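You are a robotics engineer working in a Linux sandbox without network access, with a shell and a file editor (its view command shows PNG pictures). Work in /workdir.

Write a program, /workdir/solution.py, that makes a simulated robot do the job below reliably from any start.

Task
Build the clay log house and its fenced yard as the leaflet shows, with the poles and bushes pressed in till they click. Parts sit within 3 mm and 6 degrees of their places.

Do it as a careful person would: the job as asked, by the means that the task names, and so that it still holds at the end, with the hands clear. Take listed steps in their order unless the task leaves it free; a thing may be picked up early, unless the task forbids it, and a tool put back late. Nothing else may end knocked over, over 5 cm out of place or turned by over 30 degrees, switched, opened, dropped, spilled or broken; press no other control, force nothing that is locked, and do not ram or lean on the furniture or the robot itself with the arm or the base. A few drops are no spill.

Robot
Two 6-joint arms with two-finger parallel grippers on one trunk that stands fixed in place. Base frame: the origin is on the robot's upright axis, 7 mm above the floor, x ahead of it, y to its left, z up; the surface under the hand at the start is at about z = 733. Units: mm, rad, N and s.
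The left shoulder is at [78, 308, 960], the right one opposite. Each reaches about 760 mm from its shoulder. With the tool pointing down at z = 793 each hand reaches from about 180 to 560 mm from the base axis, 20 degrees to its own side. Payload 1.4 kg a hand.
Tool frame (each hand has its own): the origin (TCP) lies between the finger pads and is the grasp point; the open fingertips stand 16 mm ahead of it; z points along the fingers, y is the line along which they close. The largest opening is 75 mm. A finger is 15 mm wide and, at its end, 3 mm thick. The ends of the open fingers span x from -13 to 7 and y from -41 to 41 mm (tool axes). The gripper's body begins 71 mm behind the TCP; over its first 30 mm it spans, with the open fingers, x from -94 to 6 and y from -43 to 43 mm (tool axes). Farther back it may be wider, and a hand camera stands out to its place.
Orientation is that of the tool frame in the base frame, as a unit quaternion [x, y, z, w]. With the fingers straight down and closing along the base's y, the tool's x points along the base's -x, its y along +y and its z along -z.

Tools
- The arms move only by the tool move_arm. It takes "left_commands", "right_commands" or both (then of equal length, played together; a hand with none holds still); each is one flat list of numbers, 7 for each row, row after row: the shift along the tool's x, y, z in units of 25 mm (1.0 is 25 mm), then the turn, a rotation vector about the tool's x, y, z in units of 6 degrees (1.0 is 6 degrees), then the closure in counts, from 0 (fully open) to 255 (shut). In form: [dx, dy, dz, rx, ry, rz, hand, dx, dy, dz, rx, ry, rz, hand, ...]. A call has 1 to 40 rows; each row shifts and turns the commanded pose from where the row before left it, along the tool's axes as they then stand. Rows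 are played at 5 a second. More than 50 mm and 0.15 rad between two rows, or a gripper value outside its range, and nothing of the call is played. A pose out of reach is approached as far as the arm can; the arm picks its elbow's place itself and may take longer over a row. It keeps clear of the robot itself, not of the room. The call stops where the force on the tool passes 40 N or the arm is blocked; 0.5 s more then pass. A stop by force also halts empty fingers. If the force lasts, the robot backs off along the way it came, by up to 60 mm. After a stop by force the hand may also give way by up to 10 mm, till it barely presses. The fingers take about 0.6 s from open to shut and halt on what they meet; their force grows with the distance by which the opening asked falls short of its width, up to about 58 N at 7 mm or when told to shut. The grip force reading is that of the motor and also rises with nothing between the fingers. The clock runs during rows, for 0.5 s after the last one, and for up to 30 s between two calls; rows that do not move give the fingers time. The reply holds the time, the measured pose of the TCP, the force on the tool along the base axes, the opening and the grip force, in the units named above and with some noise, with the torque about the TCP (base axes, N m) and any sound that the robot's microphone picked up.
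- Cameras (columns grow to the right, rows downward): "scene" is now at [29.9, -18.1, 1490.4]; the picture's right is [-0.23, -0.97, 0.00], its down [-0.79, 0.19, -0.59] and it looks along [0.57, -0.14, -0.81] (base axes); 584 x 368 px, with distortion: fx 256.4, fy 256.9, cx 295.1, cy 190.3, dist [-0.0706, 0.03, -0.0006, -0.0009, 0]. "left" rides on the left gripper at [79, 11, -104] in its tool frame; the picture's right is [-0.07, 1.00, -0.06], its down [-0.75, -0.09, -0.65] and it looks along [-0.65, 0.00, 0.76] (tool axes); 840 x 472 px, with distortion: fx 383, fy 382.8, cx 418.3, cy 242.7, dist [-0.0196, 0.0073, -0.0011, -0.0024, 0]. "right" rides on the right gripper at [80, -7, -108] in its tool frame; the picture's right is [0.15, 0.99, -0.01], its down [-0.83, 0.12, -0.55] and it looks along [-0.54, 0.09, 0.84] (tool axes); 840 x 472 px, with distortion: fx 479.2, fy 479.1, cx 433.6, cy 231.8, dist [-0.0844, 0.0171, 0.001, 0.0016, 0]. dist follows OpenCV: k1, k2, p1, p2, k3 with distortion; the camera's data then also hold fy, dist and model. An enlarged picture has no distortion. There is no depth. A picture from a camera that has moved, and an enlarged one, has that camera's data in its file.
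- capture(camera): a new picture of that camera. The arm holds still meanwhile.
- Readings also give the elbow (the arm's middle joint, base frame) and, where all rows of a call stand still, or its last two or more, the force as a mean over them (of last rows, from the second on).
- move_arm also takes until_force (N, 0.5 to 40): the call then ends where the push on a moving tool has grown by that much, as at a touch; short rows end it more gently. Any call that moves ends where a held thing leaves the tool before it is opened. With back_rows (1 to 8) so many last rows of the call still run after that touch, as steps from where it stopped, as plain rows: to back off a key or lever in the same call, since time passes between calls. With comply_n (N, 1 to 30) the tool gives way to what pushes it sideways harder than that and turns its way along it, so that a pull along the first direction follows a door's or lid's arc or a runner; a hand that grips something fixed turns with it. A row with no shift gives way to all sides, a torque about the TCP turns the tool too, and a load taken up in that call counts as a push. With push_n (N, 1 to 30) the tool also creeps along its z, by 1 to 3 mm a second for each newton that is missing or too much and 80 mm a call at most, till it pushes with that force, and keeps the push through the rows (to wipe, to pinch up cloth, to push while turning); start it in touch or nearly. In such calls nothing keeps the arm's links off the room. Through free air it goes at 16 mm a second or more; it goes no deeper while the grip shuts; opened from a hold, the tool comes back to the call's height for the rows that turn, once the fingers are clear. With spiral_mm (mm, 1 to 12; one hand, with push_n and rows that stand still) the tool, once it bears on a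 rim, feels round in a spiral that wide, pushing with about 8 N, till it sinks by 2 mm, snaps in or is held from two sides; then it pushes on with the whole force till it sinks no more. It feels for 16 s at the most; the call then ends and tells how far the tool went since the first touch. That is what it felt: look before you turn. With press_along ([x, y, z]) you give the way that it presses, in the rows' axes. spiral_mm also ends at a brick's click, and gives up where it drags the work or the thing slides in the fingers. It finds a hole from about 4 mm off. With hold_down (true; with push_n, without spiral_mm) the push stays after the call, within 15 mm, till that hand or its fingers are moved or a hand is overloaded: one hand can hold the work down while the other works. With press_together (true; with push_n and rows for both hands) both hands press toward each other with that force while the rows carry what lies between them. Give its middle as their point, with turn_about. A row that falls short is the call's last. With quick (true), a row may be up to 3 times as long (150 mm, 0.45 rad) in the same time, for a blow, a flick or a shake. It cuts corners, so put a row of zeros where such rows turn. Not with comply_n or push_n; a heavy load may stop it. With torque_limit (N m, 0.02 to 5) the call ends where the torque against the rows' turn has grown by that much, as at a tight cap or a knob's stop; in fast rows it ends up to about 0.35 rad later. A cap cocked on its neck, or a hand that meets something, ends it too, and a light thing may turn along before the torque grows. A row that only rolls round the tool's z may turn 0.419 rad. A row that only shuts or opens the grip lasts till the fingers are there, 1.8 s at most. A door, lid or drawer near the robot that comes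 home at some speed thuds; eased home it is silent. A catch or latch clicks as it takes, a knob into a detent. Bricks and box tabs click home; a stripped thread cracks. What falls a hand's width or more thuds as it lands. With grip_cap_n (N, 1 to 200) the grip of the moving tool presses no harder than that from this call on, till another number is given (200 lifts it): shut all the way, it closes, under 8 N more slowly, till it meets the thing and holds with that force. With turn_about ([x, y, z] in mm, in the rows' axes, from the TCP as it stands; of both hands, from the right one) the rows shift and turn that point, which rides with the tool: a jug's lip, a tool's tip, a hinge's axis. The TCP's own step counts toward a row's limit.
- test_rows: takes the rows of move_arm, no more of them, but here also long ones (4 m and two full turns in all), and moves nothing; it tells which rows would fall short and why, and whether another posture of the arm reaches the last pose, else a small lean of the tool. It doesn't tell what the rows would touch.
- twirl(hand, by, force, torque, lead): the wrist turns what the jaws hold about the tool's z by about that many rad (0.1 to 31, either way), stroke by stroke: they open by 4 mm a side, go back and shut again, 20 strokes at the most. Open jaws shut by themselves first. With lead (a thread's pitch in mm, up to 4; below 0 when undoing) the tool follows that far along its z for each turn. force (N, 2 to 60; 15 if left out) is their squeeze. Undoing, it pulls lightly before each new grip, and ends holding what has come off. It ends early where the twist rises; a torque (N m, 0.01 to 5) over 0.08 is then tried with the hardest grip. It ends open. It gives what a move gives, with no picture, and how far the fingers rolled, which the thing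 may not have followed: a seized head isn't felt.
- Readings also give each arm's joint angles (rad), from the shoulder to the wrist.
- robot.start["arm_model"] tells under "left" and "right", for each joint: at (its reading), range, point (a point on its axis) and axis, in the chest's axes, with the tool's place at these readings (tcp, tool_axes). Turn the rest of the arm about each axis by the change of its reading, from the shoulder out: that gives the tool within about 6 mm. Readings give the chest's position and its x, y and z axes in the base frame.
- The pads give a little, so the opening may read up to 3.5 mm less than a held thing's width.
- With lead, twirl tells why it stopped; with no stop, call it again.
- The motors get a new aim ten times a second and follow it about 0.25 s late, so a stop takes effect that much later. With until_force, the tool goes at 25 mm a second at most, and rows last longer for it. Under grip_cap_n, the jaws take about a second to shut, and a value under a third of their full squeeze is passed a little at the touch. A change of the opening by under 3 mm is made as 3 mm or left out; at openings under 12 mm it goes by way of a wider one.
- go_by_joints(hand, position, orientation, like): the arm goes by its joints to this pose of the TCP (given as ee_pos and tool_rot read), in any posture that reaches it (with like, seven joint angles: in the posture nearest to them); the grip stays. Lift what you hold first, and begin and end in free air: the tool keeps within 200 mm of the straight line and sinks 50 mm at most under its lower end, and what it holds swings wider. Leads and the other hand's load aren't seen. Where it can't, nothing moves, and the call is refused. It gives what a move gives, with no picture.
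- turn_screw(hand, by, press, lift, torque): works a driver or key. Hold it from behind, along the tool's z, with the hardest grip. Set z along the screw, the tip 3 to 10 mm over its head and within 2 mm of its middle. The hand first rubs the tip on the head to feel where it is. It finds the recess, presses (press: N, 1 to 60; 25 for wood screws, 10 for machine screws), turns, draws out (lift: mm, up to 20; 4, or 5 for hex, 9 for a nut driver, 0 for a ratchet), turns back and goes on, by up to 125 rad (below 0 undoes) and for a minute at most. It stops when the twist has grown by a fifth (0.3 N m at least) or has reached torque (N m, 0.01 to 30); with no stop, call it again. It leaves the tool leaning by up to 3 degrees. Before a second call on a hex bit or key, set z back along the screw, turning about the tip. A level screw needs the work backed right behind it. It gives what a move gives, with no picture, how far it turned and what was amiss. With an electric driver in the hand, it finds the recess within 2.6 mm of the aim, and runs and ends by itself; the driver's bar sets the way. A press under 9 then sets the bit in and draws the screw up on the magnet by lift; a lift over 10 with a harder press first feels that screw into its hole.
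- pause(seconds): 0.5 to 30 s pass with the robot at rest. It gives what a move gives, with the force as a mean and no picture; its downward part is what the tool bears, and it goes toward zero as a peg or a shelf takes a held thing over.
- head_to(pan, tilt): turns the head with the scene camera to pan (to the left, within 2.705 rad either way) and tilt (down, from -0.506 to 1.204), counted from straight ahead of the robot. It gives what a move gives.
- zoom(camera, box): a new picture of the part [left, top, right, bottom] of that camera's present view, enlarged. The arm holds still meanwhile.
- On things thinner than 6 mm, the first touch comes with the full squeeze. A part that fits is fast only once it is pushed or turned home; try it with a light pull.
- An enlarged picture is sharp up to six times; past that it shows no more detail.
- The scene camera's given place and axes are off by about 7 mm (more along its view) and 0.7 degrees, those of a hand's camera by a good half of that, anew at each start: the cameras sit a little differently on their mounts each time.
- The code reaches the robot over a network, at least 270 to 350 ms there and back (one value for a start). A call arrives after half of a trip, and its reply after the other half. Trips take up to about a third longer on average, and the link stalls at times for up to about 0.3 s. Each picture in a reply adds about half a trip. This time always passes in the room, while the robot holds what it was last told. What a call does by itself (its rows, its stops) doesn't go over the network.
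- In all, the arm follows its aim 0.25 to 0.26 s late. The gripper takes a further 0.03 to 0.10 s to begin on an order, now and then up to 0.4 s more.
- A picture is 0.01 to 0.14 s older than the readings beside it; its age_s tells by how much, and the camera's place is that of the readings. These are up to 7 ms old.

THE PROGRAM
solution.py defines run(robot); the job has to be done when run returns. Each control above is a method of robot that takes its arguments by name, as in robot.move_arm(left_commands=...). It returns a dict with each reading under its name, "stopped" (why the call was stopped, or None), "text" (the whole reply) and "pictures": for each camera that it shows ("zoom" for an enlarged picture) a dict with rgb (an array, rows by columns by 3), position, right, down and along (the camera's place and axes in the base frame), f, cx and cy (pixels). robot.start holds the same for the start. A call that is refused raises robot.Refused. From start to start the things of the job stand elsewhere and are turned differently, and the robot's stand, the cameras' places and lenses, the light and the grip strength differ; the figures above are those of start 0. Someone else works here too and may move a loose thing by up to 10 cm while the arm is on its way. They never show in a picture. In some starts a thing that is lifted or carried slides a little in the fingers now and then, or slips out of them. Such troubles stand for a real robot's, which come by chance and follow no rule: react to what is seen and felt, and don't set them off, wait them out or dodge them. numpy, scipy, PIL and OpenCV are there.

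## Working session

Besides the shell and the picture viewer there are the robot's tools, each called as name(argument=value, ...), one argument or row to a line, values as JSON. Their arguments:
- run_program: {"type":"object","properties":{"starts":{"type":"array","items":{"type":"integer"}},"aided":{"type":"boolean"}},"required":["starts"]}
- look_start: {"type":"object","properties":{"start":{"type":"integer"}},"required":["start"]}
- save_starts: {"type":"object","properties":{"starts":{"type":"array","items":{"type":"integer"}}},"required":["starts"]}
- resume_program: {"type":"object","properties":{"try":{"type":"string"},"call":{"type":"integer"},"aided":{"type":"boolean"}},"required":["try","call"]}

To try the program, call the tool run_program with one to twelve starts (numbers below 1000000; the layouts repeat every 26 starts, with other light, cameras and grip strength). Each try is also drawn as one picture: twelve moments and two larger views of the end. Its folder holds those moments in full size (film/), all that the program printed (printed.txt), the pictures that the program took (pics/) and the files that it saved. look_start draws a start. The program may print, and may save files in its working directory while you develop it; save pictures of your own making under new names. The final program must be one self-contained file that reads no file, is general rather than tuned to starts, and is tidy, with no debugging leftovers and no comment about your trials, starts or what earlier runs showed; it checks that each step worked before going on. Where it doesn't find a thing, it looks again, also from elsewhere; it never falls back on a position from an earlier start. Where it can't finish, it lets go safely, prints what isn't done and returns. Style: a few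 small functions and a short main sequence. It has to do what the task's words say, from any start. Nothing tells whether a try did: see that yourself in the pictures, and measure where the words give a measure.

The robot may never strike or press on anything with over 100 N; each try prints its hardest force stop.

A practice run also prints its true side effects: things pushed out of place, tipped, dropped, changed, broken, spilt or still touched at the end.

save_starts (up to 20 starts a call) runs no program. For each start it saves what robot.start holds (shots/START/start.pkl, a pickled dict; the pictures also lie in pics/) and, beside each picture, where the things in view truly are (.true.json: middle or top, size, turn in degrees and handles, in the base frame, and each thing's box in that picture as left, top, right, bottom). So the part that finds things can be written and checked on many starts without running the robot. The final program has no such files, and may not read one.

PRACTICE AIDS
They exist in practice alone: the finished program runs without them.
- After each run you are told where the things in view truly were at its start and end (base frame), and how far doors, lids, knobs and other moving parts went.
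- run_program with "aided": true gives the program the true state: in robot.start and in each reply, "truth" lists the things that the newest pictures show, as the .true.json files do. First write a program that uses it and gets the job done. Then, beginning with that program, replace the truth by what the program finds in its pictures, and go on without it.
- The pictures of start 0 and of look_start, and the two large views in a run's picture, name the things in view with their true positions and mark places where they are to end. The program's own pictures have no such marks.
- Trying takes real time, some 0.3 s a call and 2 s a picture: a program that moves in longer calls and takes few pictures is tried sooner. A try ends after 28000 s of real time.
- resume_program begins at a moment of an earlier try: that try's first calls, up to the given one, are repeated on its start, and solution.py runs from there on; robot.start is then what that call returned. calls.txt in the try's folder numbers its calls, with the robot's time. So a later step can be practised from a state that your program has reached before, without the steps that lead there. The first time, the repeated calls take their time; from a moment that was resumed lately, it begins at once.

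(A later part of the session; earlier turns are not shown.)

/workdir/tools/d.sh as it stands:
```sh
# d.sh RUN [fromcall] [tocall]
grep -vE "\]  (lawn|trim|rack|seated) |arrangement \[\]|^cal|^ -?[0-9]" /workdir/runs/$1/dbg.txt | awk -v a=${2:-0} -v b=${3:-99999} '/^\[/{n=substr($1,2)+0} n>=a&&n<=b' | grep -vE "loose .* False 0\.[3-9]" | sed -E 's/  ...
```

```bash
cd /workdir && W=200 bash tools/d.sh 050_start91 0 302 | grep -v "^ckpt" | head -120
```

```text
[64] surveyed; missing [] wall [466 -13.5]
[64] arrangement [('lawn', array([-208., 104.])), ('wall rack', array([-150, 40]))]
[64] ===== drag lawn [-207.6 103.7] right dowel [-105.2 52.5]
[72] gripped [2 -1 -1.3 0.1 -0.2 -0.2] 3.6
[78] hauled [-105.2 52.5] [-106.8 56.9 -2.7 0 0.5 1.4] [10.4, -1.5, 1.4]
[84] arrangement [('lawn', array([-100., 72.])), ('wall rack', array([-150, 40]))]
[84] ===== drag lawn [-100.1 71.9] right dowel [-100.1 71.9]
[89] gripped [-0.3 -0.3 -0.4 0.3 0.2 -0 ] 3.6
[95] hauled [-100.1 71.9] [-110.2 78 -2.2 1.2 2.5 0.7] [5.1, -5.8, -0.9]
[101] arrangement [('lawn', array([-31., -9.])), ('wall rack', array([-140, 70]))]
[101] ===== drag lawn [-30.7 -9.4] left dowel [-30.7 -9.4]
[107] gripped [-1 0.8 -0.4 0.2 0.2 0.1] 3.6
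[110] hauled [-30.7 -9.4] [-31.4 -9.6 0 -0.2 0.7 0.2] [12.1, 1.6, 3.1]
[116] arrangement [('wall rack', array([-140, 70]))]
[116] ===== drag wall rack [-140 70] left doorway wall [-140 70.]
[120] located #1 doorway wall 0.76 [-1.2 4 -0.3 1 -0.3 -0.1] 0.77 0.77 0.77 0.76 true[0.8 -3.2 0.5] yaw 0 tilt 0/2
[126] gripped [1.6 -1.4 3.2 -0.2 -0.4 -0.1] 9.9
[134] hauled [-140 70.] [-140.9 69 -0.6 0.5 0.5 -0.8] [3.1, -2.0, 0.9]
[154] surveyed; missing [] wall [466 -13.5]
[154] ===== lower side wall
[160] located #2 lower side wall 0.77 [1 3.9 -2.2 -0.9 0.1 -0.3] 0.46 0.79 0.78 0.79 true[-1.3 -4.2 2.1] yaw 1 tilt 0/0
[169] gripped [0.1 -1.5 -0.3 0.1 0.2 -0.1] 9.9
[170] fetched lower side wall left 0.48
[173] DROPPED lower side wall 0.19 [492.6 228.4 850.8]
[173] TROUBLE Trouble('the held thing left the tool') _dropping < place_part | 
[183] sought #3 lower side wall 0.81 [492 245.6 758.5 9.2 -121.2 -123.1] true[-3.5 0.1 -1.1] yaw -0 tilt 90/89
[198] loose window wall False 0.17 [430.5 344 758.1]
[198] loose window wall True 0.21 [427.8 338 756.8]
[198] surveyed; missing [] wall [466 -13.5]
[198] arrangement [('wall rack', array([-20, 0]))]
[198] ===== drag wall rack [-20 0] left window wall [-20 0.]
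[202] located #4 window wall 0.48 [12.8 7.2 -10.9 -1.1 0.6 -0.4] 0.21 0.13 0.49 0.67 true[0.2 -4.9 2.1] yaw 1 tilt 0/1
[206] gripped [0.1 0.5 0.4 0.1 0.1 0 ] 9.9
[208] hauled [-20 0.] [-26.1 -1.1 0.7 0 1.8 0.3] [2.3, -1.0, 2.9]
[228] loose window wall True 0.18 [400.8 335.7 761 ]
[228] loose window wall True 0.42 [476.2 254 761.3]
[228] surveyed; missing [] wall [466 -13.5]
[234] located #5 lower side wall 0.8 [-2 3.5 -0.5 1 -0.1 -0.2] 0.80 0.80 0.80 0.80 true[1.7 -2.9 0.6] yaw -0 tilt 0/1
[237] gripped [-1 0.3 0.2 -0.1 0.1 0.1] 9.8
[238] fetched lower side wall left 0.56
[243] located #6 lower side wall 0.75 [0.7 -0.7 -1.6 -0.6 -0.2 -0.3] 0.76 0.76 0.76 0.76 true[0.6 0.3 0.3] yaw 1 tilt 0/0
[247] landed [-0.1 1 -0.8 0.1 0.1 -0.2] [1.5, -1.8, 6.9]
[248] probed [-0.7 -1 58.8 -0 0.2 -0.1] [2.8, -3.2, 10.4]
[251] landed [-0 0.7 -0.9 0.1 0 0 ] [0.7, -1.3, 7.9]
[252] probed [-0.8 -1.1 58.7 0 0.1 0.1] [0.0, -0.1, 7.4]
[259] located #7 lower side wall 0.78 [0.4 -0 0.2 -0 -0.6 -0 ] 0.78 0.78 0.78 0.78 true[-0.1 0.8 -0.4] yaw 0 tilt 1/1
[261] landed [0.5 -0.2 -8.2 -0 -0 0.1] [0.8, -0.6, 1.0]
[263] pushed 5 [-1.6 -0.7 -0.9 0 0.5 0.2] [1.9, -0.9, 8.2] []
[269] located #8 lower side wall 0.79 [0 0.1 0.1 -0.1 -0.2 0.3] 0.79 0.79 0.79 0.79 true[0.3 0.3 -0.1] yaw 1 tilt 0/0
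[269] SEAT lower side wall true[0.3 0.5 0 ] yaw 1 tilt 0/0
[269] ===== lower side wall
[278] located #9 lower side wall 0.18 [2 6.7 -9.2 6.7 1 -1.2] 0.13 0.11 0.16 0.23 true[106 -100.7 -0.5] yaw 44 tilt 90/5
[278] TROUBLE Lost('the lower side wall is not where it was') examine < fetch < place_part | 
[285] sought #10 lower side wall 0.26 [328.9 231.8 735 -1.9 -1.4 57.7] true[102.9 -103.8 1.1] yaw 42 tilt 90/2
[287] sought #11 lower side wall 0.27 [326.8 232.2 736.1 1.1 1 57.2] true[104.4 -103.3 7.7] yaw 43 tilt 90/1
[302] loose window wall True 0.37 [472 253.7 760 ]
[302] loose window wall True 0.07 [474.4 269.7 751.7]
[302] surveyed; missing ['window wall'] wall [466 -13.5]
[302] REFUSED -42.36 65.85
[302] TROUBLE Stuck('the left arm finds no clear way') travel < look_again | 
```

```bash
cd /workdir && cat src/c_views.py | sed -n 1,140p; ls runs/050_start91 | head -80 | tr '\n' ' '
```

```text
# ---------------------------------------------------------------- pictures

class View:
    """A picture without distortion, with its lens matrix and its camera's pose."""

    def __init__(self, rgb, lens, pose):
        self.rgb, self.lens, self.pose = rgb, lens, pose
        self.cover = self.grass = None  # what hides the thing sought; the lawn's colour in this picture's light

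    @cached_property
    def colours(self):
        """Redness, blueness and, with less weight, brightness; shade changes them little."""
        return np.log(blur(self.rgb, 0.6) + 12) @ np.float32([[1, -1, 0], [0, -0.7, 0.7], [0.15, 0.2, 0.05]]).T

    def mask(self, pieces):
        image = np.zeros(self.rgb.shape[:2], np.uint8)
        for piece in pieces:
            if apply(inv(self.pose), piece)[:, 2].min() > 5:
                cv2.fillConvexPoly(image, cv2.convexHull(self.project(piece).round().astype(np.int32)), 1)
        return image

    def hide(self, pieces):
        """Marks what other things take up of the picture."""
        self.cover = cv2.dilate(self.mask(pieces), np.ones((5, 5)))

    def project(self, points):
        rays = apply(inv(self.pose), points) @ self.lens.T
        return rays[..., :2] / np.maximum(rays[..., 2:], 5)

    def ray(self, pixels):
        pixels = np.asarray(pixels, float)
        return unit(np.insert(pixels, 2, 1, -1) @ inv(self.lens).T @ self.pose[:3, :3].T)

    def ground(self, point, height):
        """Where the line of sight through a point comes to a height."""
        sight = point - self.pose[:3, 3]
        return point + sight * (height - point[2]) / sight[2]

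    def scale(self, point):
        """Pixels to the mm at a point."""
        return self.lens[0, 0] / max(apply(inv(self.pose), point)[2], 20)

    def flat(self, plane, half, step):
        """The picture laid onto a square of a plane, and the map from there to its own pixels."""
        grid = [[step, 0, -half], [0, step, -half], [0, 0, 1]]
        mapping = self.lens @ (inv(self.pose) @ plane)[:3, [0, 1, 3]] @ grid
        size = round(2 * half / step) + 1
        flags = cv2.INTER_LINEAR | cv2.WARP_INVERSE_MAP
        return cv2.warpPerspective(self.rgb, mapping, (size, size), flags=flags), mapping

    def locate(self, points, pixels, guess, level):
        """The pose, near a guess, of a board whose points show at these pixels; it lies about like the pose level."""
        def misfits(change):
            pose = guess @ twist(change)
            return np.r_[(self.project(apply(pose, points)) - pixels).ravel(), 100 * pose[:3, 2] @ level[:3, :2]]

        return guess @ twist(least_squares(misfits, np.zeros(6), loss='soft_l1').x)


def as_view(picture):
    pose = shift(*picture['position'])
    pose[:3, :3] = Rotation.from_matrix(np.c_[picture['right'], picture['down'], picture['along']]).as_matrix()
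    lens = np.array([[picture['f'], 0, picture['cx']], [0, picture['f'], picture['cy']], [0, 0, 1]])
    return View(picture['rgb'], lens, pose)


def enlarge(robot, camera, whole, point, times):
    """A new picture round a point, so many times larger than the camera's whole view."""
    size = np.array(robot.start['pictures'][camera]['rgb'].shape[1::-1])
    half = size / 2 / np.clip(times, 1, 6)
    middle = np.clip(whole.project(point), half, size - half)
    box = np.r_[middle - half, middle + half].round(2).tolist()
    return as_view(robot.zoom(camera=camera, box=box)['pictures']['zoom'])


def blur(image, sigma):
    return cv2.GaussianBlur(image.astype(np.float32), (0, 0), sigma)


def sample(image, pixels, outside=0):
    pixels = np.asarray(pixels, np.float32)
    values = cv2.remap(image, pixels.reshape(len(pixels), -1, 2), None, cv2.INTER_LINEAR, borderValue=outside)
    return values.reshape(pixels.shape[:-1] + image.shape[2:])


def summit(scores):
    """Column and row of the highest score, to a fraction of a pixel."""
    inner = scores[1:-1, 1:-1]
    row, column = np.add(np.unravel_index(inner.argmax(), inner.shape), 1)
    before, top, after = np.c_[scores[row, column - 1:column + 2], scores[row - 1:row + 2, column]]
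    return [column, row] + vertex(before, top, after)


def vertex(before, top, after):
    return np.clip((before - after) / (2 * np.minimum(before - 2 * top + after, -1e-6)), -1, 1)


def through(mapping, pixels):
    return cv2.perspectiveTransform(np.array([pixels], float), mapping)[0]


class Head:
    """The scene camera."""

    def __init__(self, robot, pan):
        self.robot, self.correction = robot, np.eye(4)
        robot.head_to(pan=pan, tilt=1.05)
        self.whole = self.overview()

    def overview(self):
        rows, columns = self.robot.start['pictures']['scene']['rgb'].shape[:2]
        return as_view(self.robot.zoom(camera='scene', box=[0, 0, columns, rows])['pictures']['zoom'])

    def look(self, point, times):
        view = enlarge(self.robot, 'scene', self.whole, point, times)
        view.pose = self.correction @ view.pose
        return view

    def plan(self, height):
        whole = self.overview()
        whole.pose = self.correction @ whole.pose
        return plan_of(whole, lambda point: self.look(point, 4), height)


def plan_of(whole, look, height):
    """The table as if a camera looked straight down on it, at 1 mm a pixel, pieced together from enlarged pictures."""
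    x, y, z = whole.pose[:3, 3]
    lens = np.array([[z - height, 0, 800 - y], [0, z - height, 880 - x], [0, 0, 1]])
    plan = View(None, lens, shift(x, y, z) @ turn('z', 90) @ DOWN)
    wide, _ = repaint(whole, plan)
    plan.rgb, best = wide.copy(), 0
    for point in product((270, 500, 720), (-520, -160, 200, 560), [height]):
        if sample(wide, plan.project([point])).any():
            tile, margin = repaint(look(point), plan)
            tile = np.dstack([matched(tile[..., k], wide[..., k], margin > 8) for k in range(3)])
            plan.rgb[margin > best] = tile[margin > best]
            best = np.maximum(best, margin)
    return plan

calls.txt ck154.pkl ck173.pkl ck269.pkl ck278.pkl ck302.pkl ck316.pkl ck398.pkl ck420.pkl ck523.pkl ck550.pkl ck559.pkl ck576.pkl ck593.pkl ck622.pkl ck64.pkl ck641.pkl ck660.pkl ck679.pkl ck698.pkl dbg.txt film film.png g001.pkl g002.pkl g004.pkl g005.pkl g006.pkl g007.pkl g008.pkl g009.pkl g012.pkl g013.pkl g014.pkl g015.pkl g016.pkl g017.pkl g020.pkl g021.pkl g022.pkl g023.pkl g024.pkl g025.pkl g026.pkl g027.pkl g028.pkl g029.pkl k003.pkl k010.pkl k011.pkl k018.pkl k019.pkl k030.pkl k031.pkl k032.pkl k033.pkl k034.pkl log.pkl o001.jpg o001.pkl o002.jpg o002.pkl o003.jpg o003.pkl o004.jpg o004.pkl o005.jpg o005.pkl o006.jpg o006.pkl o007.jpg o007.pkl o008.jpg o008.pkl o009.jpg o009.pkl o010.jpg o010.pkl o011.jpg o011.pkl 
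```

```bash
cd /workdir && ls runs/050_start91 | grep "^s" | tr '\n' ' '; cat dev/dbg.py
```

```text
s154.jpg s154.pkl s198.jpg s198.pkl s228.jpg s228.pkl s302.jpg s302.pkl s316.jpg s316.pkl s330.jpg s330.pkl s394.jpg s394.pkl s420.jpg s420.pkl s434.jpg s434.pkl s464.jpg s464.pkl s576.jpg s576.pkl s593.jpg s593.pkl s622.jpg s622.pkl s64.jpg s64.pkl s641.jpg s641.pkl s660.jpg s660.pkl s679.jpg s679.pkl s698.jpg s698.pkl solution.py 
# ---- development hooks
import pickle, time, traceback
np.set_printoptions(precision=2, suppress=True, linewidth=200)
LOG=[]; REPLIES=[]
def P(*a):
    print(*a,file=open('dbg.txt','a'))
class Spy:
    def __init__(s,robot): s.r=robot; s.start=robot.start; s.Refused=robot.Refused; s.n=0; s.t=0
    def __getattr__(s,name):
        def call(**kw):
            r=getattr(s.r,name)(**kw); s.n+=1; s.t=r.get('time_s',s.t)
            REPLIES.append((name,kw,{k:({c:{a:b for a,b in p.items() if a!='rgb'} for c,p in v.items()} if k=='pictures' else v) for k,v in r.items()}))
            return r
        return call
_ls=least_squares
def least_squares(f,x,**kw):
    r=_ls(f,x,**kw)
    if len(x)==34 and kw['loss']=='cauchy': P('cal',r.x,'res',np.sort(abs(f(r.x)))[-4:])
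    return r
_run=run
def run(robot):
    global SPY
    SPY=Spy(robot); t0=time.time()
    try: _run(SPY)
    finally:
        pickle.dump(dict(start=dict(SPY.start),replies=REPLIES,log=LOG),open('log.pkl','wb')); print('real s',round(time.time()-t0),'cpu',round(time.process_time()))
import os
NPIC=[0]
def SOUND(r): return [l for l in r['text'].split('\n') if 'heard' in l]
def DBG(tag,*a):
    if a and isinstance(a[0],list) and a[0] and isinstance(a[0][0],View):
        views,thing=a[:2]; a=(thing.kind,)+a[2:]; NPIC[0]+=1; ims=[]
        for v in views:
            im=np.ascontiguousarray(v.rgb[...,::-1]); im[cv2.morphologyEx(v.cover,cv2.MORPH_GRADIENT,np.ones((2,2)))>0]=(255,0,255)
            for p in v.project(outline(v,thing.kind,thing.pose,3/v.scale(thing.pose[:3,3]))[0]).round().astype(int):
                if 0<=p[1]<im.shape[0] and 0<=p[0]<im.shape[1]: im[p[1],p[0]]=(255,255,0)
            ims.append(im)
        cv2.imwrite(f'o{NPIC[0]:03d}.jpg',np.hstack(ims),[cv2.IMWRITE_JPEG_QUALITY,93])
        pickle.dump(([dict(rgb=v.rgb,lens=v.lens,pose=v.pose,cover=v.cover) for v in views],thing.__dict__),open(f'o{NPIC[0]:03d}.pkl','wb')); tag+=f' #{NPIC[0]}'
    P(f'[{SPY.n} {SPY.t:.0f}s]',tag,*[np.round(x,1) if isinstance(x,np.ndarray) else round(x,2) if isinstance(x,float) else x for x in a])
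class _Pk(pickle.Pickler):
    def persistent_id(s,o):
        if isinstance(o,Spy): return 'robot'
        if isinstance(o,type) and globals().get(o.__name__) is o and o.__module__==Spy.__module__: return o.__name__
class _Un(pickle.Unpickler):
    def persistent_load(s,k): return SPY if k=='robot' else globals()[k]
T0=time.time(); LIMIT=9000
def CKPT(*state):
    state[0].plan.__dict__.pop('colours',0)
    _Pk(open(f'ck{SPY.n}.pkl','wb')).dump(state); P('ckpt',SPY.n)
    if time.time()-T0>LIMIT: raise SystemError('time limit')
def RESTORE(robot):
    SPY.n=RESUME[1]; SPY.start=pickle.load(open(f'/workdir/runs/{RESUME[0]}/log.pkl','rb'))['start']; st=_Un(open(f'/workdir/runs/{RESUME[0]}/ck{RESUME[1]}.pkl','rb')).load()
    if len(st[0].fixtures)==3: st[0].fixtures.insert(2,Thing('neck',np.eye(4)))
    st[0].hands=st[1]; st[0].setbacks=0; st[1][0].clicks=st[1][1].clicks=0; st[0].__dict__.setdefault('latest',None); st[0].__dict__.setdefault('phantoms',[])
    return st
KINDS={'log gable':'gable','plank door':'door','ridge beam':'beam','corner pole':'pole','rose bush':'bush'}
STATE={}
def TRUE(thing):
    """truth minus estimate, in the part's axes"""
    sc=STATE.get('scene'); lawn=part=None
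    pts=np.vstack(pieces_of(thing.kind,np.eye(4))); c=apply(thing.pose,(pts.max(0)+pts.min(0))/2)
    for n,kw,r in REPLIES[::-1]:
        lawn=next((t for t in r.get('truth') or [] if 'lawn' in t['name']),None)
        if lawn: break
    if not lawn or not sc: return ''
    W=sc.lawn.pose@inv(shift(*np.array(lawn['centre'])-[0,0,21])@turn('z',lawn['yaw']))
    o=[(apply(W,t['centre'])-c,t) for t in REPLIES[-1][2].get('truth') or [] if KINDS.get(t['name'],t['name'])==thing.kind]
    if not o: return ''
    d,t=min(o,key=lambda e:norm(e[0])); yaw=(t['yaw']+heading(W[:,0])-heading(thing.pose[:,0])+45)%90-45
    return f"true{np.round(d@thing.pose[:3,:3],1)} yaw {yaw:.0f} tilt {t['tilt']}/{np.degrees(np.arccos(min(1,thing.pose[2,2]))):.0f}"
def LOCATED(views,part,spread,floor,found,score,options):
    DBG('located',views,found,score,untwist(inv(part.pose)@found.pose),' '.join(f'{s:.2f}' for s,_ in options),TRUE(found))
    pickle.dump((part.pose,spread,floor),open(f'g{NPIC[0]:03d}.pkl','wb'))
def TROUBLE(t):
    DBG('TROUBLE',repr(t),' < '.join(f.name for f in traceback.extract_tb(t.__traceback__)[:0:-1]),'|',REPLIES[-1][2]['text'][:300].replace('\n',' / ') if REPLIES and REPLIES[-1][2].get('stopped') else '')
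def SURVEYED(sc):
    STATE['scene']=sc; v=sc.plan; im=np.ascontiguousarray(v.rgb[...,::-1])
    for t in sc.parts+sc.racks:
        for p in v.project(outline(v,t.kind,t.pose,2.5)[0]).round().astype(int):
            if 0<=p[1]<im.shape[0] and 0<=p[0]<im.shape[1]: im[p[1],p[0]]=(255,255,0)
    cv2.imwrite(f's{SPY.n}.jpg',im); DBG('surveyed; missing',sc.missing,'wall',untwist(sc.fixtures[-1].pose)[[1,5]])
    pickle.dump(dict(plan=dict(rgb=v.rgb,lens=v.lens,pose=v.pose),lawn=sc.lawn.pose,built=sc.built),open(f's{SPY.n}.pkl','wb'))
TRIES=8
def SOUGHT(hand,views,part,fallen,score,found):
    sc=hand.scene; f=found or fallen
    DBG('sought',[hand.screened(v,f,part) for v in views],f,score,untwist(f.pose),TRUE(f))
    pickle.dump(dict(part=part.pose,fallen=fallen.pose,things=[t.__dict__ if t is not sc.lawn else dict(kind='lawn',pose=t.pose) for t in sc.things if t is not part]),open(f'k{NPIC[0]:03d}.pkl','wb'))
_LOC=LOCATED
def LOCATED(*a):
    if not any(f.name=='seek' for f in traceback.extract_stack()): _LOC(*a)
# deliberate drops
DROPS=os.path.exists('/workdir/dev/drops.txt') and dict(l.strip().split(':') for l in open('/workdir/dev/drops.txt') if ':' in l) or {}
_ins=Fitting.insert
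def _dropping(self):
    h=self.hand; sc=h.scene; done=sc.__dict__.setdefault('dropped',[])
    if self.kind in DROPS and self.kind not in done:
        done.append(self.kind); rs=np.random.RandomState(int(abs(h.pose[0,3])*100)); lo,hi=0,rs.choice([0,.6])
        if rs.rand()<.5: return _ins(self)
        goal=h.holding(shift(z=ENTRIES[self.kind][0]+30)@self.seat); f=rs.uniform(lo,hi); mid=nudged(h.pose,f*difference(goal,h.pose)); mid[2,3]=max(mid[2,3],sc.height+110)
        while h.room(h.inverse(mid),Obstacles(sc.things),h.other.bulk())<15 and mid[2,3]<1000: mid[2,3]+=10
        h.travel(mid) if hi else h.slide(shift(z=-12)@h.pose); h.opening=h.width+10; h.play([h.aim]); h.opening=0; h.play([h.aim]); DBG('DROPPED',self.kind,f,mid[:3,3])
        raise Trouble('the held thing left the tool')
    return _ins(self)
Fitting.insert=_dropping

_rel=Fitting.release
def _release(self):
    _rel(self); DBG('SEAT',self.kind,TRUE(Thing(self.kind,self.seat)))
Fitting.release=_release
```

View /workdir/runs/050_start91/film.png

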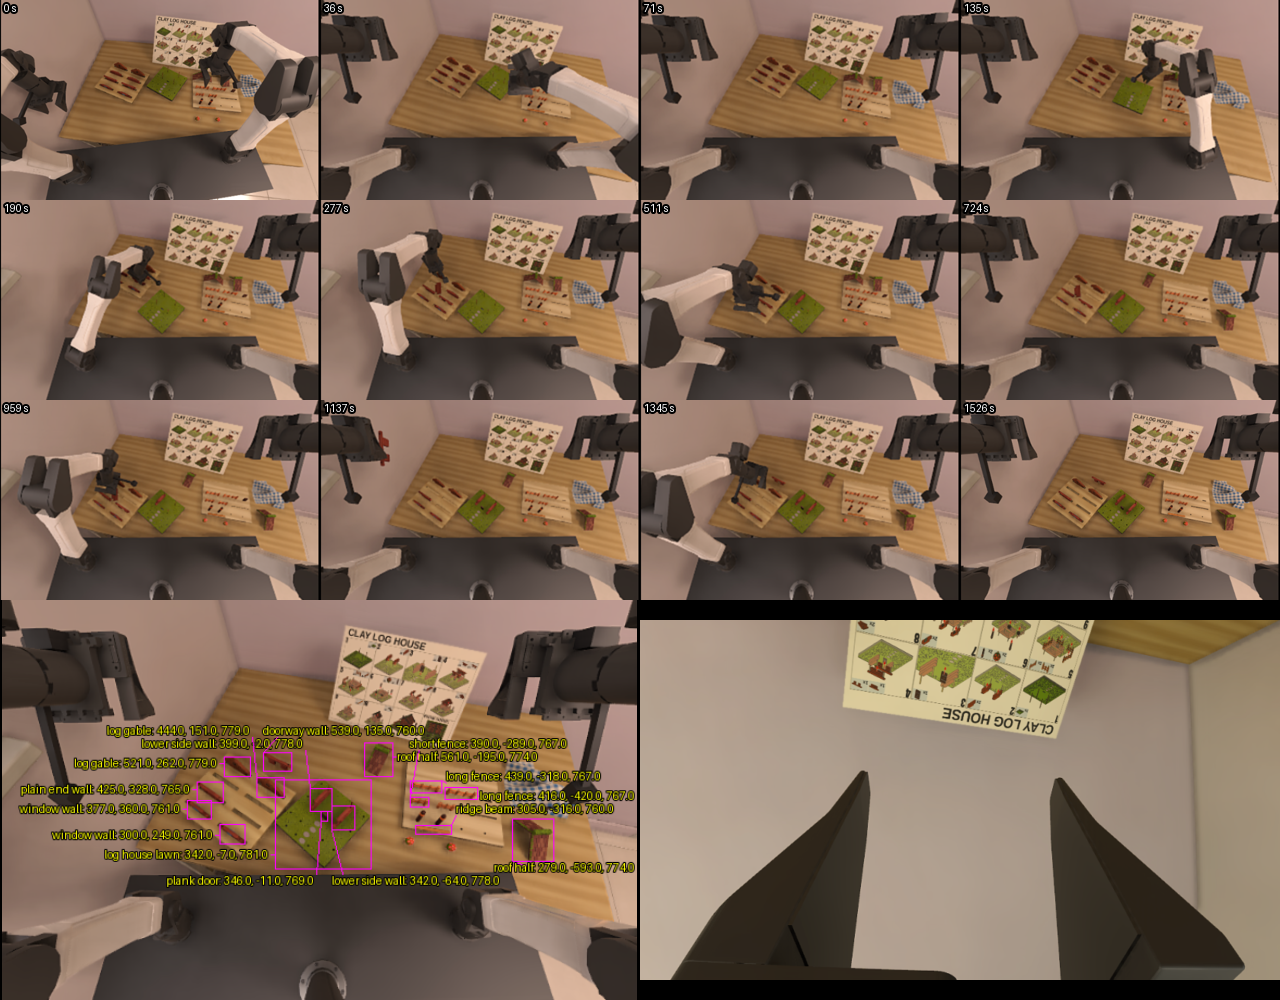

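```bash
cd /workdir && python3 -c "
import cv2,numpy as np
ims=[cv2.resize(cv2.imread(f'runs/050_start91/s{n}.jpg')[270:690,330:800],None,fx=1.35,fy=1.35) for n in (154,198,228,302,576,698)]
cv2.imwrite('v/a.png',np.vstack([np.hstack(ims[:3]),np.hstack(ims[3:])]))"; grep -n "seated\|loose\|surveyed" runs/050_start91/dbg.txt | grep -E "\[(154|198|228|576) " | grep -E "wall|surveyed|gable" | cut -c1-150
```

```text
48:[154 215s]  seated doorway wall 0.75 0.19
49:[154 215s]  seated plain end wall 0.73 2.68
50:[154 215s]  seated lower side wall 0.71 1.06
51:[154 215s]  seated lower side wall 0.7 0.84
55:[154 215s]  seated gable 0.58 0.49
58:[154 215s]  seated gable 0.54 0.78
61:[154 215s]  seated window wall 0.39 12.55
62:[154 215s]  seated window wall 0.26 10.56
66:[154 215s] surveyed; missing [] wall [466.  -13.5]
78:[198 311s]  seated doorway wall 0.75 0.21
79:[198 311s]  seated plain end wall 0.73 0.27
80:[198 311s]  seated lower side wall 0.7 1.01
82:[198 311s]  seated gable 0.6 0.44
86:[198 311s]  seated gable 0.56 0.63
90:[198 311s]  seated window wall 0.3 12.91
91:[198 311s]  loose window wall False 0.17 [430.5 344.  758.1]
95:[198 311s]  loose window wall True 0.21 [427.8 338.  756.8]
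96:[198 311s] surveyed; missing [] wall [466.  -13.5]
105:[228 369s]  seated doorway wall 0.75 0.27
106:[228 369s]  seated plain end wall 0.73 0.4
107:[228 369s]  seated lower side wall 0.7 0.48
109:[228 369s]  seated gable 0.59 0.34
111:[228 369s]  seated gable 0.58 0.72
115:[228 369s]  seated lower side wall 0.54 11.11
118:[228 369s]  loose window wall False 0.37 [472.4 253.6 759.8]
122:[228 369s]  loose window wall True 0.18 [400.8 335.7 761. ]
123:[228 369s]  loose window wall True 0.42 [476.2 254.  761.3]
124:[228 369s] surveyed; missing [] wall [466.  -13.5]
378:[576 1097s]  seated plain end wall 0.73 1.38
381:[576 1097s]  seated gable 0.59 0.56
382:[576 1097s]  seated gable 0.59 0.38
387:[576 1097s]  loose window wall False 0.23 [382.9 355.7 757.5]
391:[576 1097s]  loose window wall True 0.2 [381.9 355.1 757.4]
392:[576 1097s]  loose window wall True 0.01 [409.3  75.9 759.1]
393:[576 1097s] surveyed; missing ['window wall'] wall [466.  -13.5]
```

View /workdir/v/a.png

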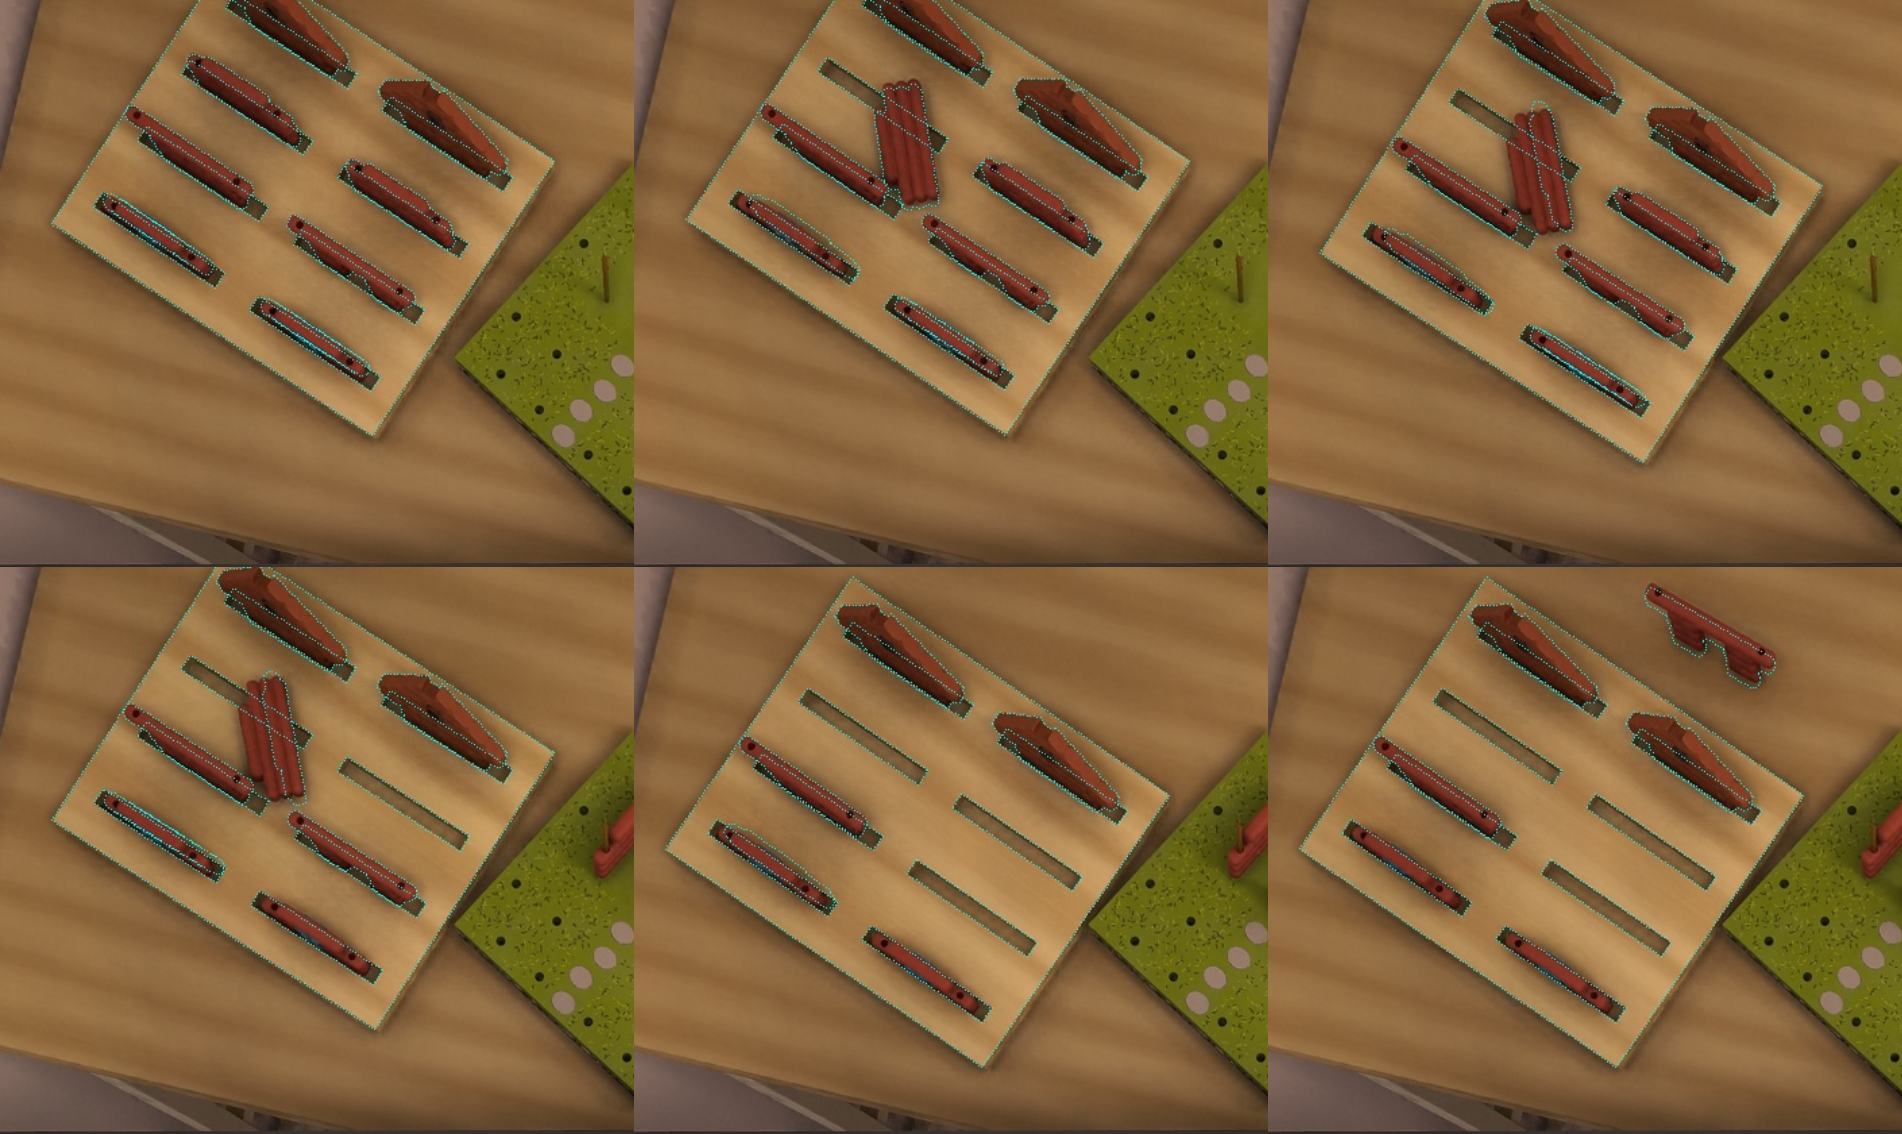

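```bash
cd /workdir && cat src/b_parts.py; ls runs/*/s*.pkl | wc -l; cat dev/env.py dev/ck.py; grep -l "s\*\|'s'\|/s{" dev/*.py
```

```text
# ---------------------------------------------------------------- the parts
# A shape is a list of convex pieces, each given by its corner points. A part's x runs along it, its y through it
# and its z upward, from the middle of the face on which it sits.

def rod(start, end, radius, cap, flat=1.0):
    """A bar along x or z with rounded ends; flat narrows it across y."""
    start, end = np.array(start, float), np.array(end, float)
    along, angles = unit(end - start), np.radians(np.arange(0, 360, 22.5))
    ring = radius * (np.outer(np.cos(angles), (0, 1, 0)) + flat * np.outer(np.sin(angles), np.cross(along, (0, 1, 0))))
    return np.vstack([tip + sign * along * cap * inset + ring * (1 - cap / radius * lack)
                      for tip, sign in ((start, 1), (end, -1)) for inset, lack in ((0, 0.8), (0.3, 0.27), (0.85, 0))])


def block(xs, ys, zs):
    return np.array(list(product(xs, ys, zs)), float)


def prism(outline, half):
    return np.array([(x, y, z) for x, z in outline for y in (-half, half)], float)


def logs(start, end, *courses):
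    return [rod((start, 0, 9 * k + 4.5), (end, 0, 9 * k + 4.5), 5.5, 3.8, 0.85) for k in courses]


def peg(x, length):
    return rod((x, 0, -length), (x, 0, 2), 3, 1.8)


def fence(half, pickets):
    return ([rod((x, 0, 0), (x, 0, 31), 4.5, 3) for x in (-half, half)]
            + [rod((x, 0, 3.5), (x, 0, 27.5), 3.2, 2.8) for x in pickets]
            + [rod((-half, 0, z), (half, 0, z), 1.8, 1) for z in (10.5, 21.5)])


def gable_top():
    return ([prism([(side * 52, 27), (side * 5.5, 62.5), (side * 5.5, 27)], 5.1) for side in (-1, 1)]
            + [block((-6, 6), (-5, 5), (27, 56))])


def roof_slopes():
    outline = np.array([(60.6, 0), (63, 3.3), (0, 51), (0, 45.7)])
    return [prism(outline * (side, 1), 25)[:, [1, 0, 2]] for side in (-1, 1)]


def roof_moss():
    outline = np.array([(59, 6), (60.5, 8), (5, 49.5), (5, 46.5)])
    verges = [prism(outline * (side, 1), 2.5)[:, [1, 0, 2]] + (22.5, 0, 0) for side in (-1, 1)]
    return [np.vstack([block((-25, 25), (-6, 6), (48, 60)), block((-23, 23), (-4, 4), (62.3,))]), *verges]


def directions(count):
    """Unit vectors, spread evenly from straight up to straight down."""
    up, around = np.linspace(1, -1, count), 2.39996 * np.arange(count)
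    return np.c_[np.sqrt(1 - up ** 2) * np.cos(around), np.sqrt(1 - up ** 2) * np.sin(around), up]


def patch(x, y, half_x, half_y):
    return block((x - half_x, x + half_x), (y - half_y, y + half_y), (RACK_TOP,))


RACK_TOP, LAWN_THICKNESS = 14, 18
HALVES = {'lawn': (95, 100), 'wall rack': (140, 120), 'yard rack': (140, 120)}
BALL_MIDDLE = shift(z=10.8)
ROSES = np.array([apply(turn('z', 30 * k) @ turn('y', slope), (0, 0, 11.38))
                  for k, slope in enumerate([0] + [47.3, 88.6] * 6)])
SLOTS = list(product((-68, 68), (-87, -29, 29, 87)))
WALLS = ('lower side wall', 'window wall', 'plain end wall', 'doorway wall', 'gable')
SHAPES = {  # pieces by their stuff; later ones show in front of earlier ones
    'lower side wall': {'clay': logs(-43, 43, 0, 1, 2) + logs(-27, 27, 3)},
    'window wall': {'clay': logs(-43, 43, 0, 1) + logs(-27, 27, 2)},
    'plain end wall': {'clay': logs(-36, 36, 0, 1, 2) + logs(-52, 52, 3)},
    'doorway wall': {'clay': logs(-36, -11, 0, 1, 2) + logs(11, 36, 0, 1, 2) + logs(-52, 52, 3)},
    'gable': {'clay': logs(-36, 36, 0, 1) + logs(-52, 52, 2) + gable_top()},
    'door': {'dark': [block((-10, 10), (-3, 3), (-8, 26))]},
    'short fence': {'wood': [peg(-19, 8), peg(19, 8)], 'fence': fence(19, [0])},
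    'long fence': {'wood': [peg(-36, 8), peg(36, 8)], 'fence': fence(36, [-12, 12])},
    'pole': {'wood': [peg(0, 7)], 'dark': [rod((0, 0, 0), (0, 0, 42), 6, 2.5), rod((0, 0, 40), (0, 0, 60), 6, 4)],
             'fence': [rod((0, 0, 41.5), (0, 0, 48.5), 6.7, 1)]},
    'bush': {'wood': [peg(0, 7)], 'roses': [apply(BALL_MIDDLE, 11.7 * directions(200))]},
    'beam': {'timber': [rod((-47.5, 0, 5), (47.5, 0, 5), 5, 1)]},
    'roof half': {'tile': roof_slopes(), 'moss': roof_moss()},
    'wall rack': {'wood': [patch(0, 0, 140, 120)], 'dark': [patch(x, y, 53, 6.2) for x, y in SLOTS]},
    'yard rack': {'wood': [patch(0, 0, 140, 120)],
                  'dark': [patch(78.5, -37.5, 49, 3), patch(25.5, -91.5, 3, 3), patch(90.5, -91.5, 3, 3)]},
    'lawn': {'moss': [block((-95, 95), (-100, 100), (-LAWN_THICKNESS, 0))]},
    'dowel': {'wood': [rod((0, 0, 0), (0, 0, 60), 2, 2)]},
    'table': {'wood': [block((0, 1000), (-900, 900), (-300, 0))]},
    'trunk': {'dark': [block((-100, 165), (-415, 415), (700, 897))]},
    'neck': {'dark': [block((-100, 60), (-70, 70), (897, 1500))]},
    'room wall': {'paint': [block((-700, 700), (0, 500), (-500, 900))]},
}
SHAPES['upturned bush'] = dict(reversed(SHAPES['bush'].items()))
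TONES = {  # least and most redness and brightness, beside the lawn's
    'clay': ((0.7, -0.35), (1.3, 0)), 'fence': ((0.55, -0.2), (1.1, 0.3)), 'dark': ((0.45, -0.6), (1, -0.15)),
    'wood': ((0.35, -0.05), (0.75, 0.3)), 'tile': ((0.45, -0.3), (1, 0.1)), 'moss': ((-0.2, -0.2), (0.15, 0.1)),
    'timber': ((0.45, -0.08), (0.75, 0.3)), 'roses': ((0, -0.2), (1.1, 0.15))}
SEATS = {  # where parts stand in the racks
    'wall rack': [(WALLS, shift(x, y, 5)) for x, y in SLOTS],
    'yard rack': [((kind,), shift(x, y, RACK_TOP)) for kind, xs, y in (
        ('long fence', (-85, 20), 15.5), ('door', (108,), 15.5), ('short fence', (-102, -24.5), -39),
        ('pole', (-99, -44), -91.5)) for x in xs],
}


def pair(x, y, z=0, yaw=0):
    return [shift(side * x, y, z) @ turn('z', yaw) for side in (-1, 1)]


STEPS = [  # the leaflet's steps: each part with its place on the lawn
    [('lower side wall', place) for place in pair(42, 38, 0, 90)],
    [('door', shift(0, 5))],
    [('doorway wall', shift(0, 5)), ('plain end wall', shift(0, 71))],
    [('short fence', place) for place in pair(43, -86)] + [('long fence', place) for place in pair(82, -12, 0, 90)],
    [('bush', place) for place in pair(42, -48)] + [('pole', place) for place in pair(82, 84)],
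    [('window wall', place) for place in pair(42, 38, 36, 90)],
    [('gable', shift(0, y, 36)) for y in (5, 71)],
    [('beam', shift(0, 38, 92) @ turn('z', 90))],
    [('roof half', shift(0, 38 + side * 25.7, 57) @ turn('z', side * 90)) for side in (-1, 1)],
]
KIT = [kind for step in STEPS for kind, _ in step]
STANDING = {  # what stays up on a flat top, with the turns in which to look for it
    'roof half': range(0, 360, 8), **dict.fromkeys(WALLS, range(0, 180, 4)), 'beam': range(0, 180, 3), 'bush': [0]}
FALLEN = {  # the pitches and rolls in which a part comes to rest on a flat top
    **dict.fromkeys(KIT, ((0, 90),)), **dict.fromkeys(('door', *WALLS), ((0, 0), (0, 90))),
    'roof half': ((0, 0), (-90, 0), (90, 0), (0, -137), (0, 137)), 'pole': ((90, 0),), 'beam': ((0, 0),), 'bush': ((51, 0),)}


def ball_lying(tilt=51):
    """The pose of a bush on the ground; at the least tilt its peg touches too."""
    return shift(z=12) @ turn('y', tilt) @ inv(BALL_MIDDLE)


def pieces_of(kind, pose):
    return [apply(pose, piece) for pieces in SHAPES[kind].values() for piece in pieces]


@lru_cache(None)
def marks(kind):
    """Points spread over a part."""
    points = np.hstack([np.linspace(piece, piece.mean(0), 6) for piece in pieces_of(kind, np.eye(4))]).reshape(-1, 3)
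    chosen, distances = [], 1000 - points[:, 2]
    while distances.max() > 9:
        chosen.append(points[distances.argmax()])
        distances = np.minimum(distances, norm(points - chosen[-1], axis=1))
    return np.array(chosen)


def grounded(kind, pose):
    """The pose, shifted so that the part touches the ground with its middle over the origin."""
    return shift(*-apply(pose, marks(kind).mean(0))[:2], -np.vstack(pieces_of(kind, pose))[:, 2].min()) @ pose


def attitudes(kind, tilts, step):
    """Poses of a part on the ground at these pitches and rolls, turned all round."""
    rests = [grounded(kind, turn('y', pitch) @ turn('x', roll)) for pitch, roll in tilts]
    return [turn('z', yaw) @ rest for rest in rests for yaw in range(0, 360, 45 if kind == 'bush' else step)]


class Thing:
    misses = 0  # how often the fingers have shut on nothing where it seemed to be

    def __init__(self, kind, pose):
        self.kind, self.pose = kind, pose

    @property
    def pieces(self):
        return pieces_of(self.kind, self.pose)

    @property
    def points(self):
        return apply(self.pose, marks(self.kind))

    @property
    def middle(self):
        return self.points.mean(0)


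def all_pieces(things):
    return [piece for thing in things for piece in thing.pieces]
184
import glob,pickle,time,sys,os
for f in sorted(glob.glob('/workdir/src/*.py')): exec(compile(open(f).read(),f,'exec'))
sys.path.insert(0,'/workdir/tools'); from geo import loadpics,bgr,mont
np.set_printoptions(precision=2, suppress=True, linewidth=200)
class RB:
    def __init__(s,start): s.start=start
def mkarms(s=0):
    rb=RB(pickle.load(open(f'/workdir/shots/{s}/start.pkl','rb'))); return [Hand(rb,n) for n in ('left','right')]
class Replay:
    class Refused(Exception): pass
    def __init__(s,d):
        s.D=pickle.load(open(d+'/log.pkl','rb')); s.start=s.D['start']; s.n=0
        s.files=[f for f in sorted(glob.glob(d+'/pics/*.png'),key=lambda f:int(os.path.basename(f).split('_')[0])) if not os.path.basename(f).startswith('000_')]; s.k=0
    def __getattr__(s,name):
        def call(**kw):
            n,k,r=s.D['replies'][s.n]
            if name=='go_by_joints' and n!=name: raise s.Refused()
            assert n==name,(s.n,n,name); s.n+=1
            for p in r.get('pictures',{}).values(): p['rgb']=bgr(cv2.imread(s.files[s.k])); s.k+=1
            return r
        return call
from truth import things
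KIND={'log gable':'gable','plank door':'door','ridge beam':'beam','corner pole':'pole','rose bush':'bush'}
def truthparts(s,lawn):
    th=things(s); t=[t for t in th if 'lawn' in t['name']][0]; W=lawn@inv(shift(*np.array(t['centre'])-[0,0,21])@turn('z',t['yaw'])); out=[]
    for t in th:
        k=KIND.get(t['name'],t['name'])
        if k not in SHAPES: continue
        P=np.vstack([p for v in SHAPES[k].values() for p in v]); c=(P.max(0)+P.min(0))/2
        out.append((k,W@shift(*t['centre'])@turn('z',t['yaw']-(90 if k=='roof half' else 0))@shift(*-c),t['tilt']))
    return out
def mkview(d): return View(d['rgb'],d['lens'],d['pose'])
def draw(im,view,kind,pose,col=(255,255,0),s=1):
    pts=view.project(outline(view,kind,pose,1.5/view.scale(pose[:3,3])/s*2)[0])
    for p in ((pts+.5)*s-.5).round().astype(int):
        if 0<=p[1]<im.shape[0] and 0<=p[0]<im.shape[1]: im[p[1],p[0]]=col
class O: pass
def mkscene(s):
    d=pickle.load(open(f'/workdir/dev/sc{s}.pkl','rb')); l=Lawn.__new__(Lawn); l.kind='lawn'; l.pose=d['lawn']; sc=Scene(None,[],l)
    sc.parts=[Thing(p['kind'],p['pose']) for p in d['parts']]; sc.racks=[Thing(p['kind'],p['pose']) for p in d['racks']]
    W={0:shift(500,468,sc.height)@turn('z',-10),10:shift(500,522,sc.height),2:shift(500,570,sc.height)@turn('z',-7),8:shift(500,530,sc.height)@turn('z',-12),13:shift(500,450,sc.height)@turn('z',-13)}.get(s,d['wall'])
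    sc.fixtures.append(Thing('room wall',W)); sc.paper=d['paper']; sc.plan=mkview(d['plan'])
    sc.plan.hide(all_pieces(sc.house+sc.racks)); sc.table=table_top(sc.plan); rs=np.random.RandomState(s)
    for p in sc.parts:
        if p.kind=='bush': c=(p.pose@BALL_MIDDLE)[:3,3]; p.pose=shift(*c[:2],sc.support(c))@turn('z',rs.uniform(0,360))@ball_lying()
    return sc
# load a checkpoint offline: sc,hands=ck('034_start0',724)
exec(open('/workdir/dev/env.py').read())
class Spy: pass
def DBG(*a): print(*a) if VERB else 0
VERB=0
def LOCATED(*a): pass
def SOUGHT(*a): pass
def ck(run,n):
    class U(pickle.Unpickler):
        def persistent_load(s,k): return None if k=='robot' else globals()[k]
    return U(open(f'/workdir/runs/{run}/ck{n}.pkl','rb')).load()
def log(run): return pickle.load(open(f'/workdir/runs/{run}/log.pkl','rb'))['replies']
dev/e5.py
dev/e6.py
dev/env.py
dev/kin.py
dev/reg0.py
dev/t13.py
dev/t17.py
dev/t23.py
dev/t37.py
dev/t45.py
dev/t52.py
```

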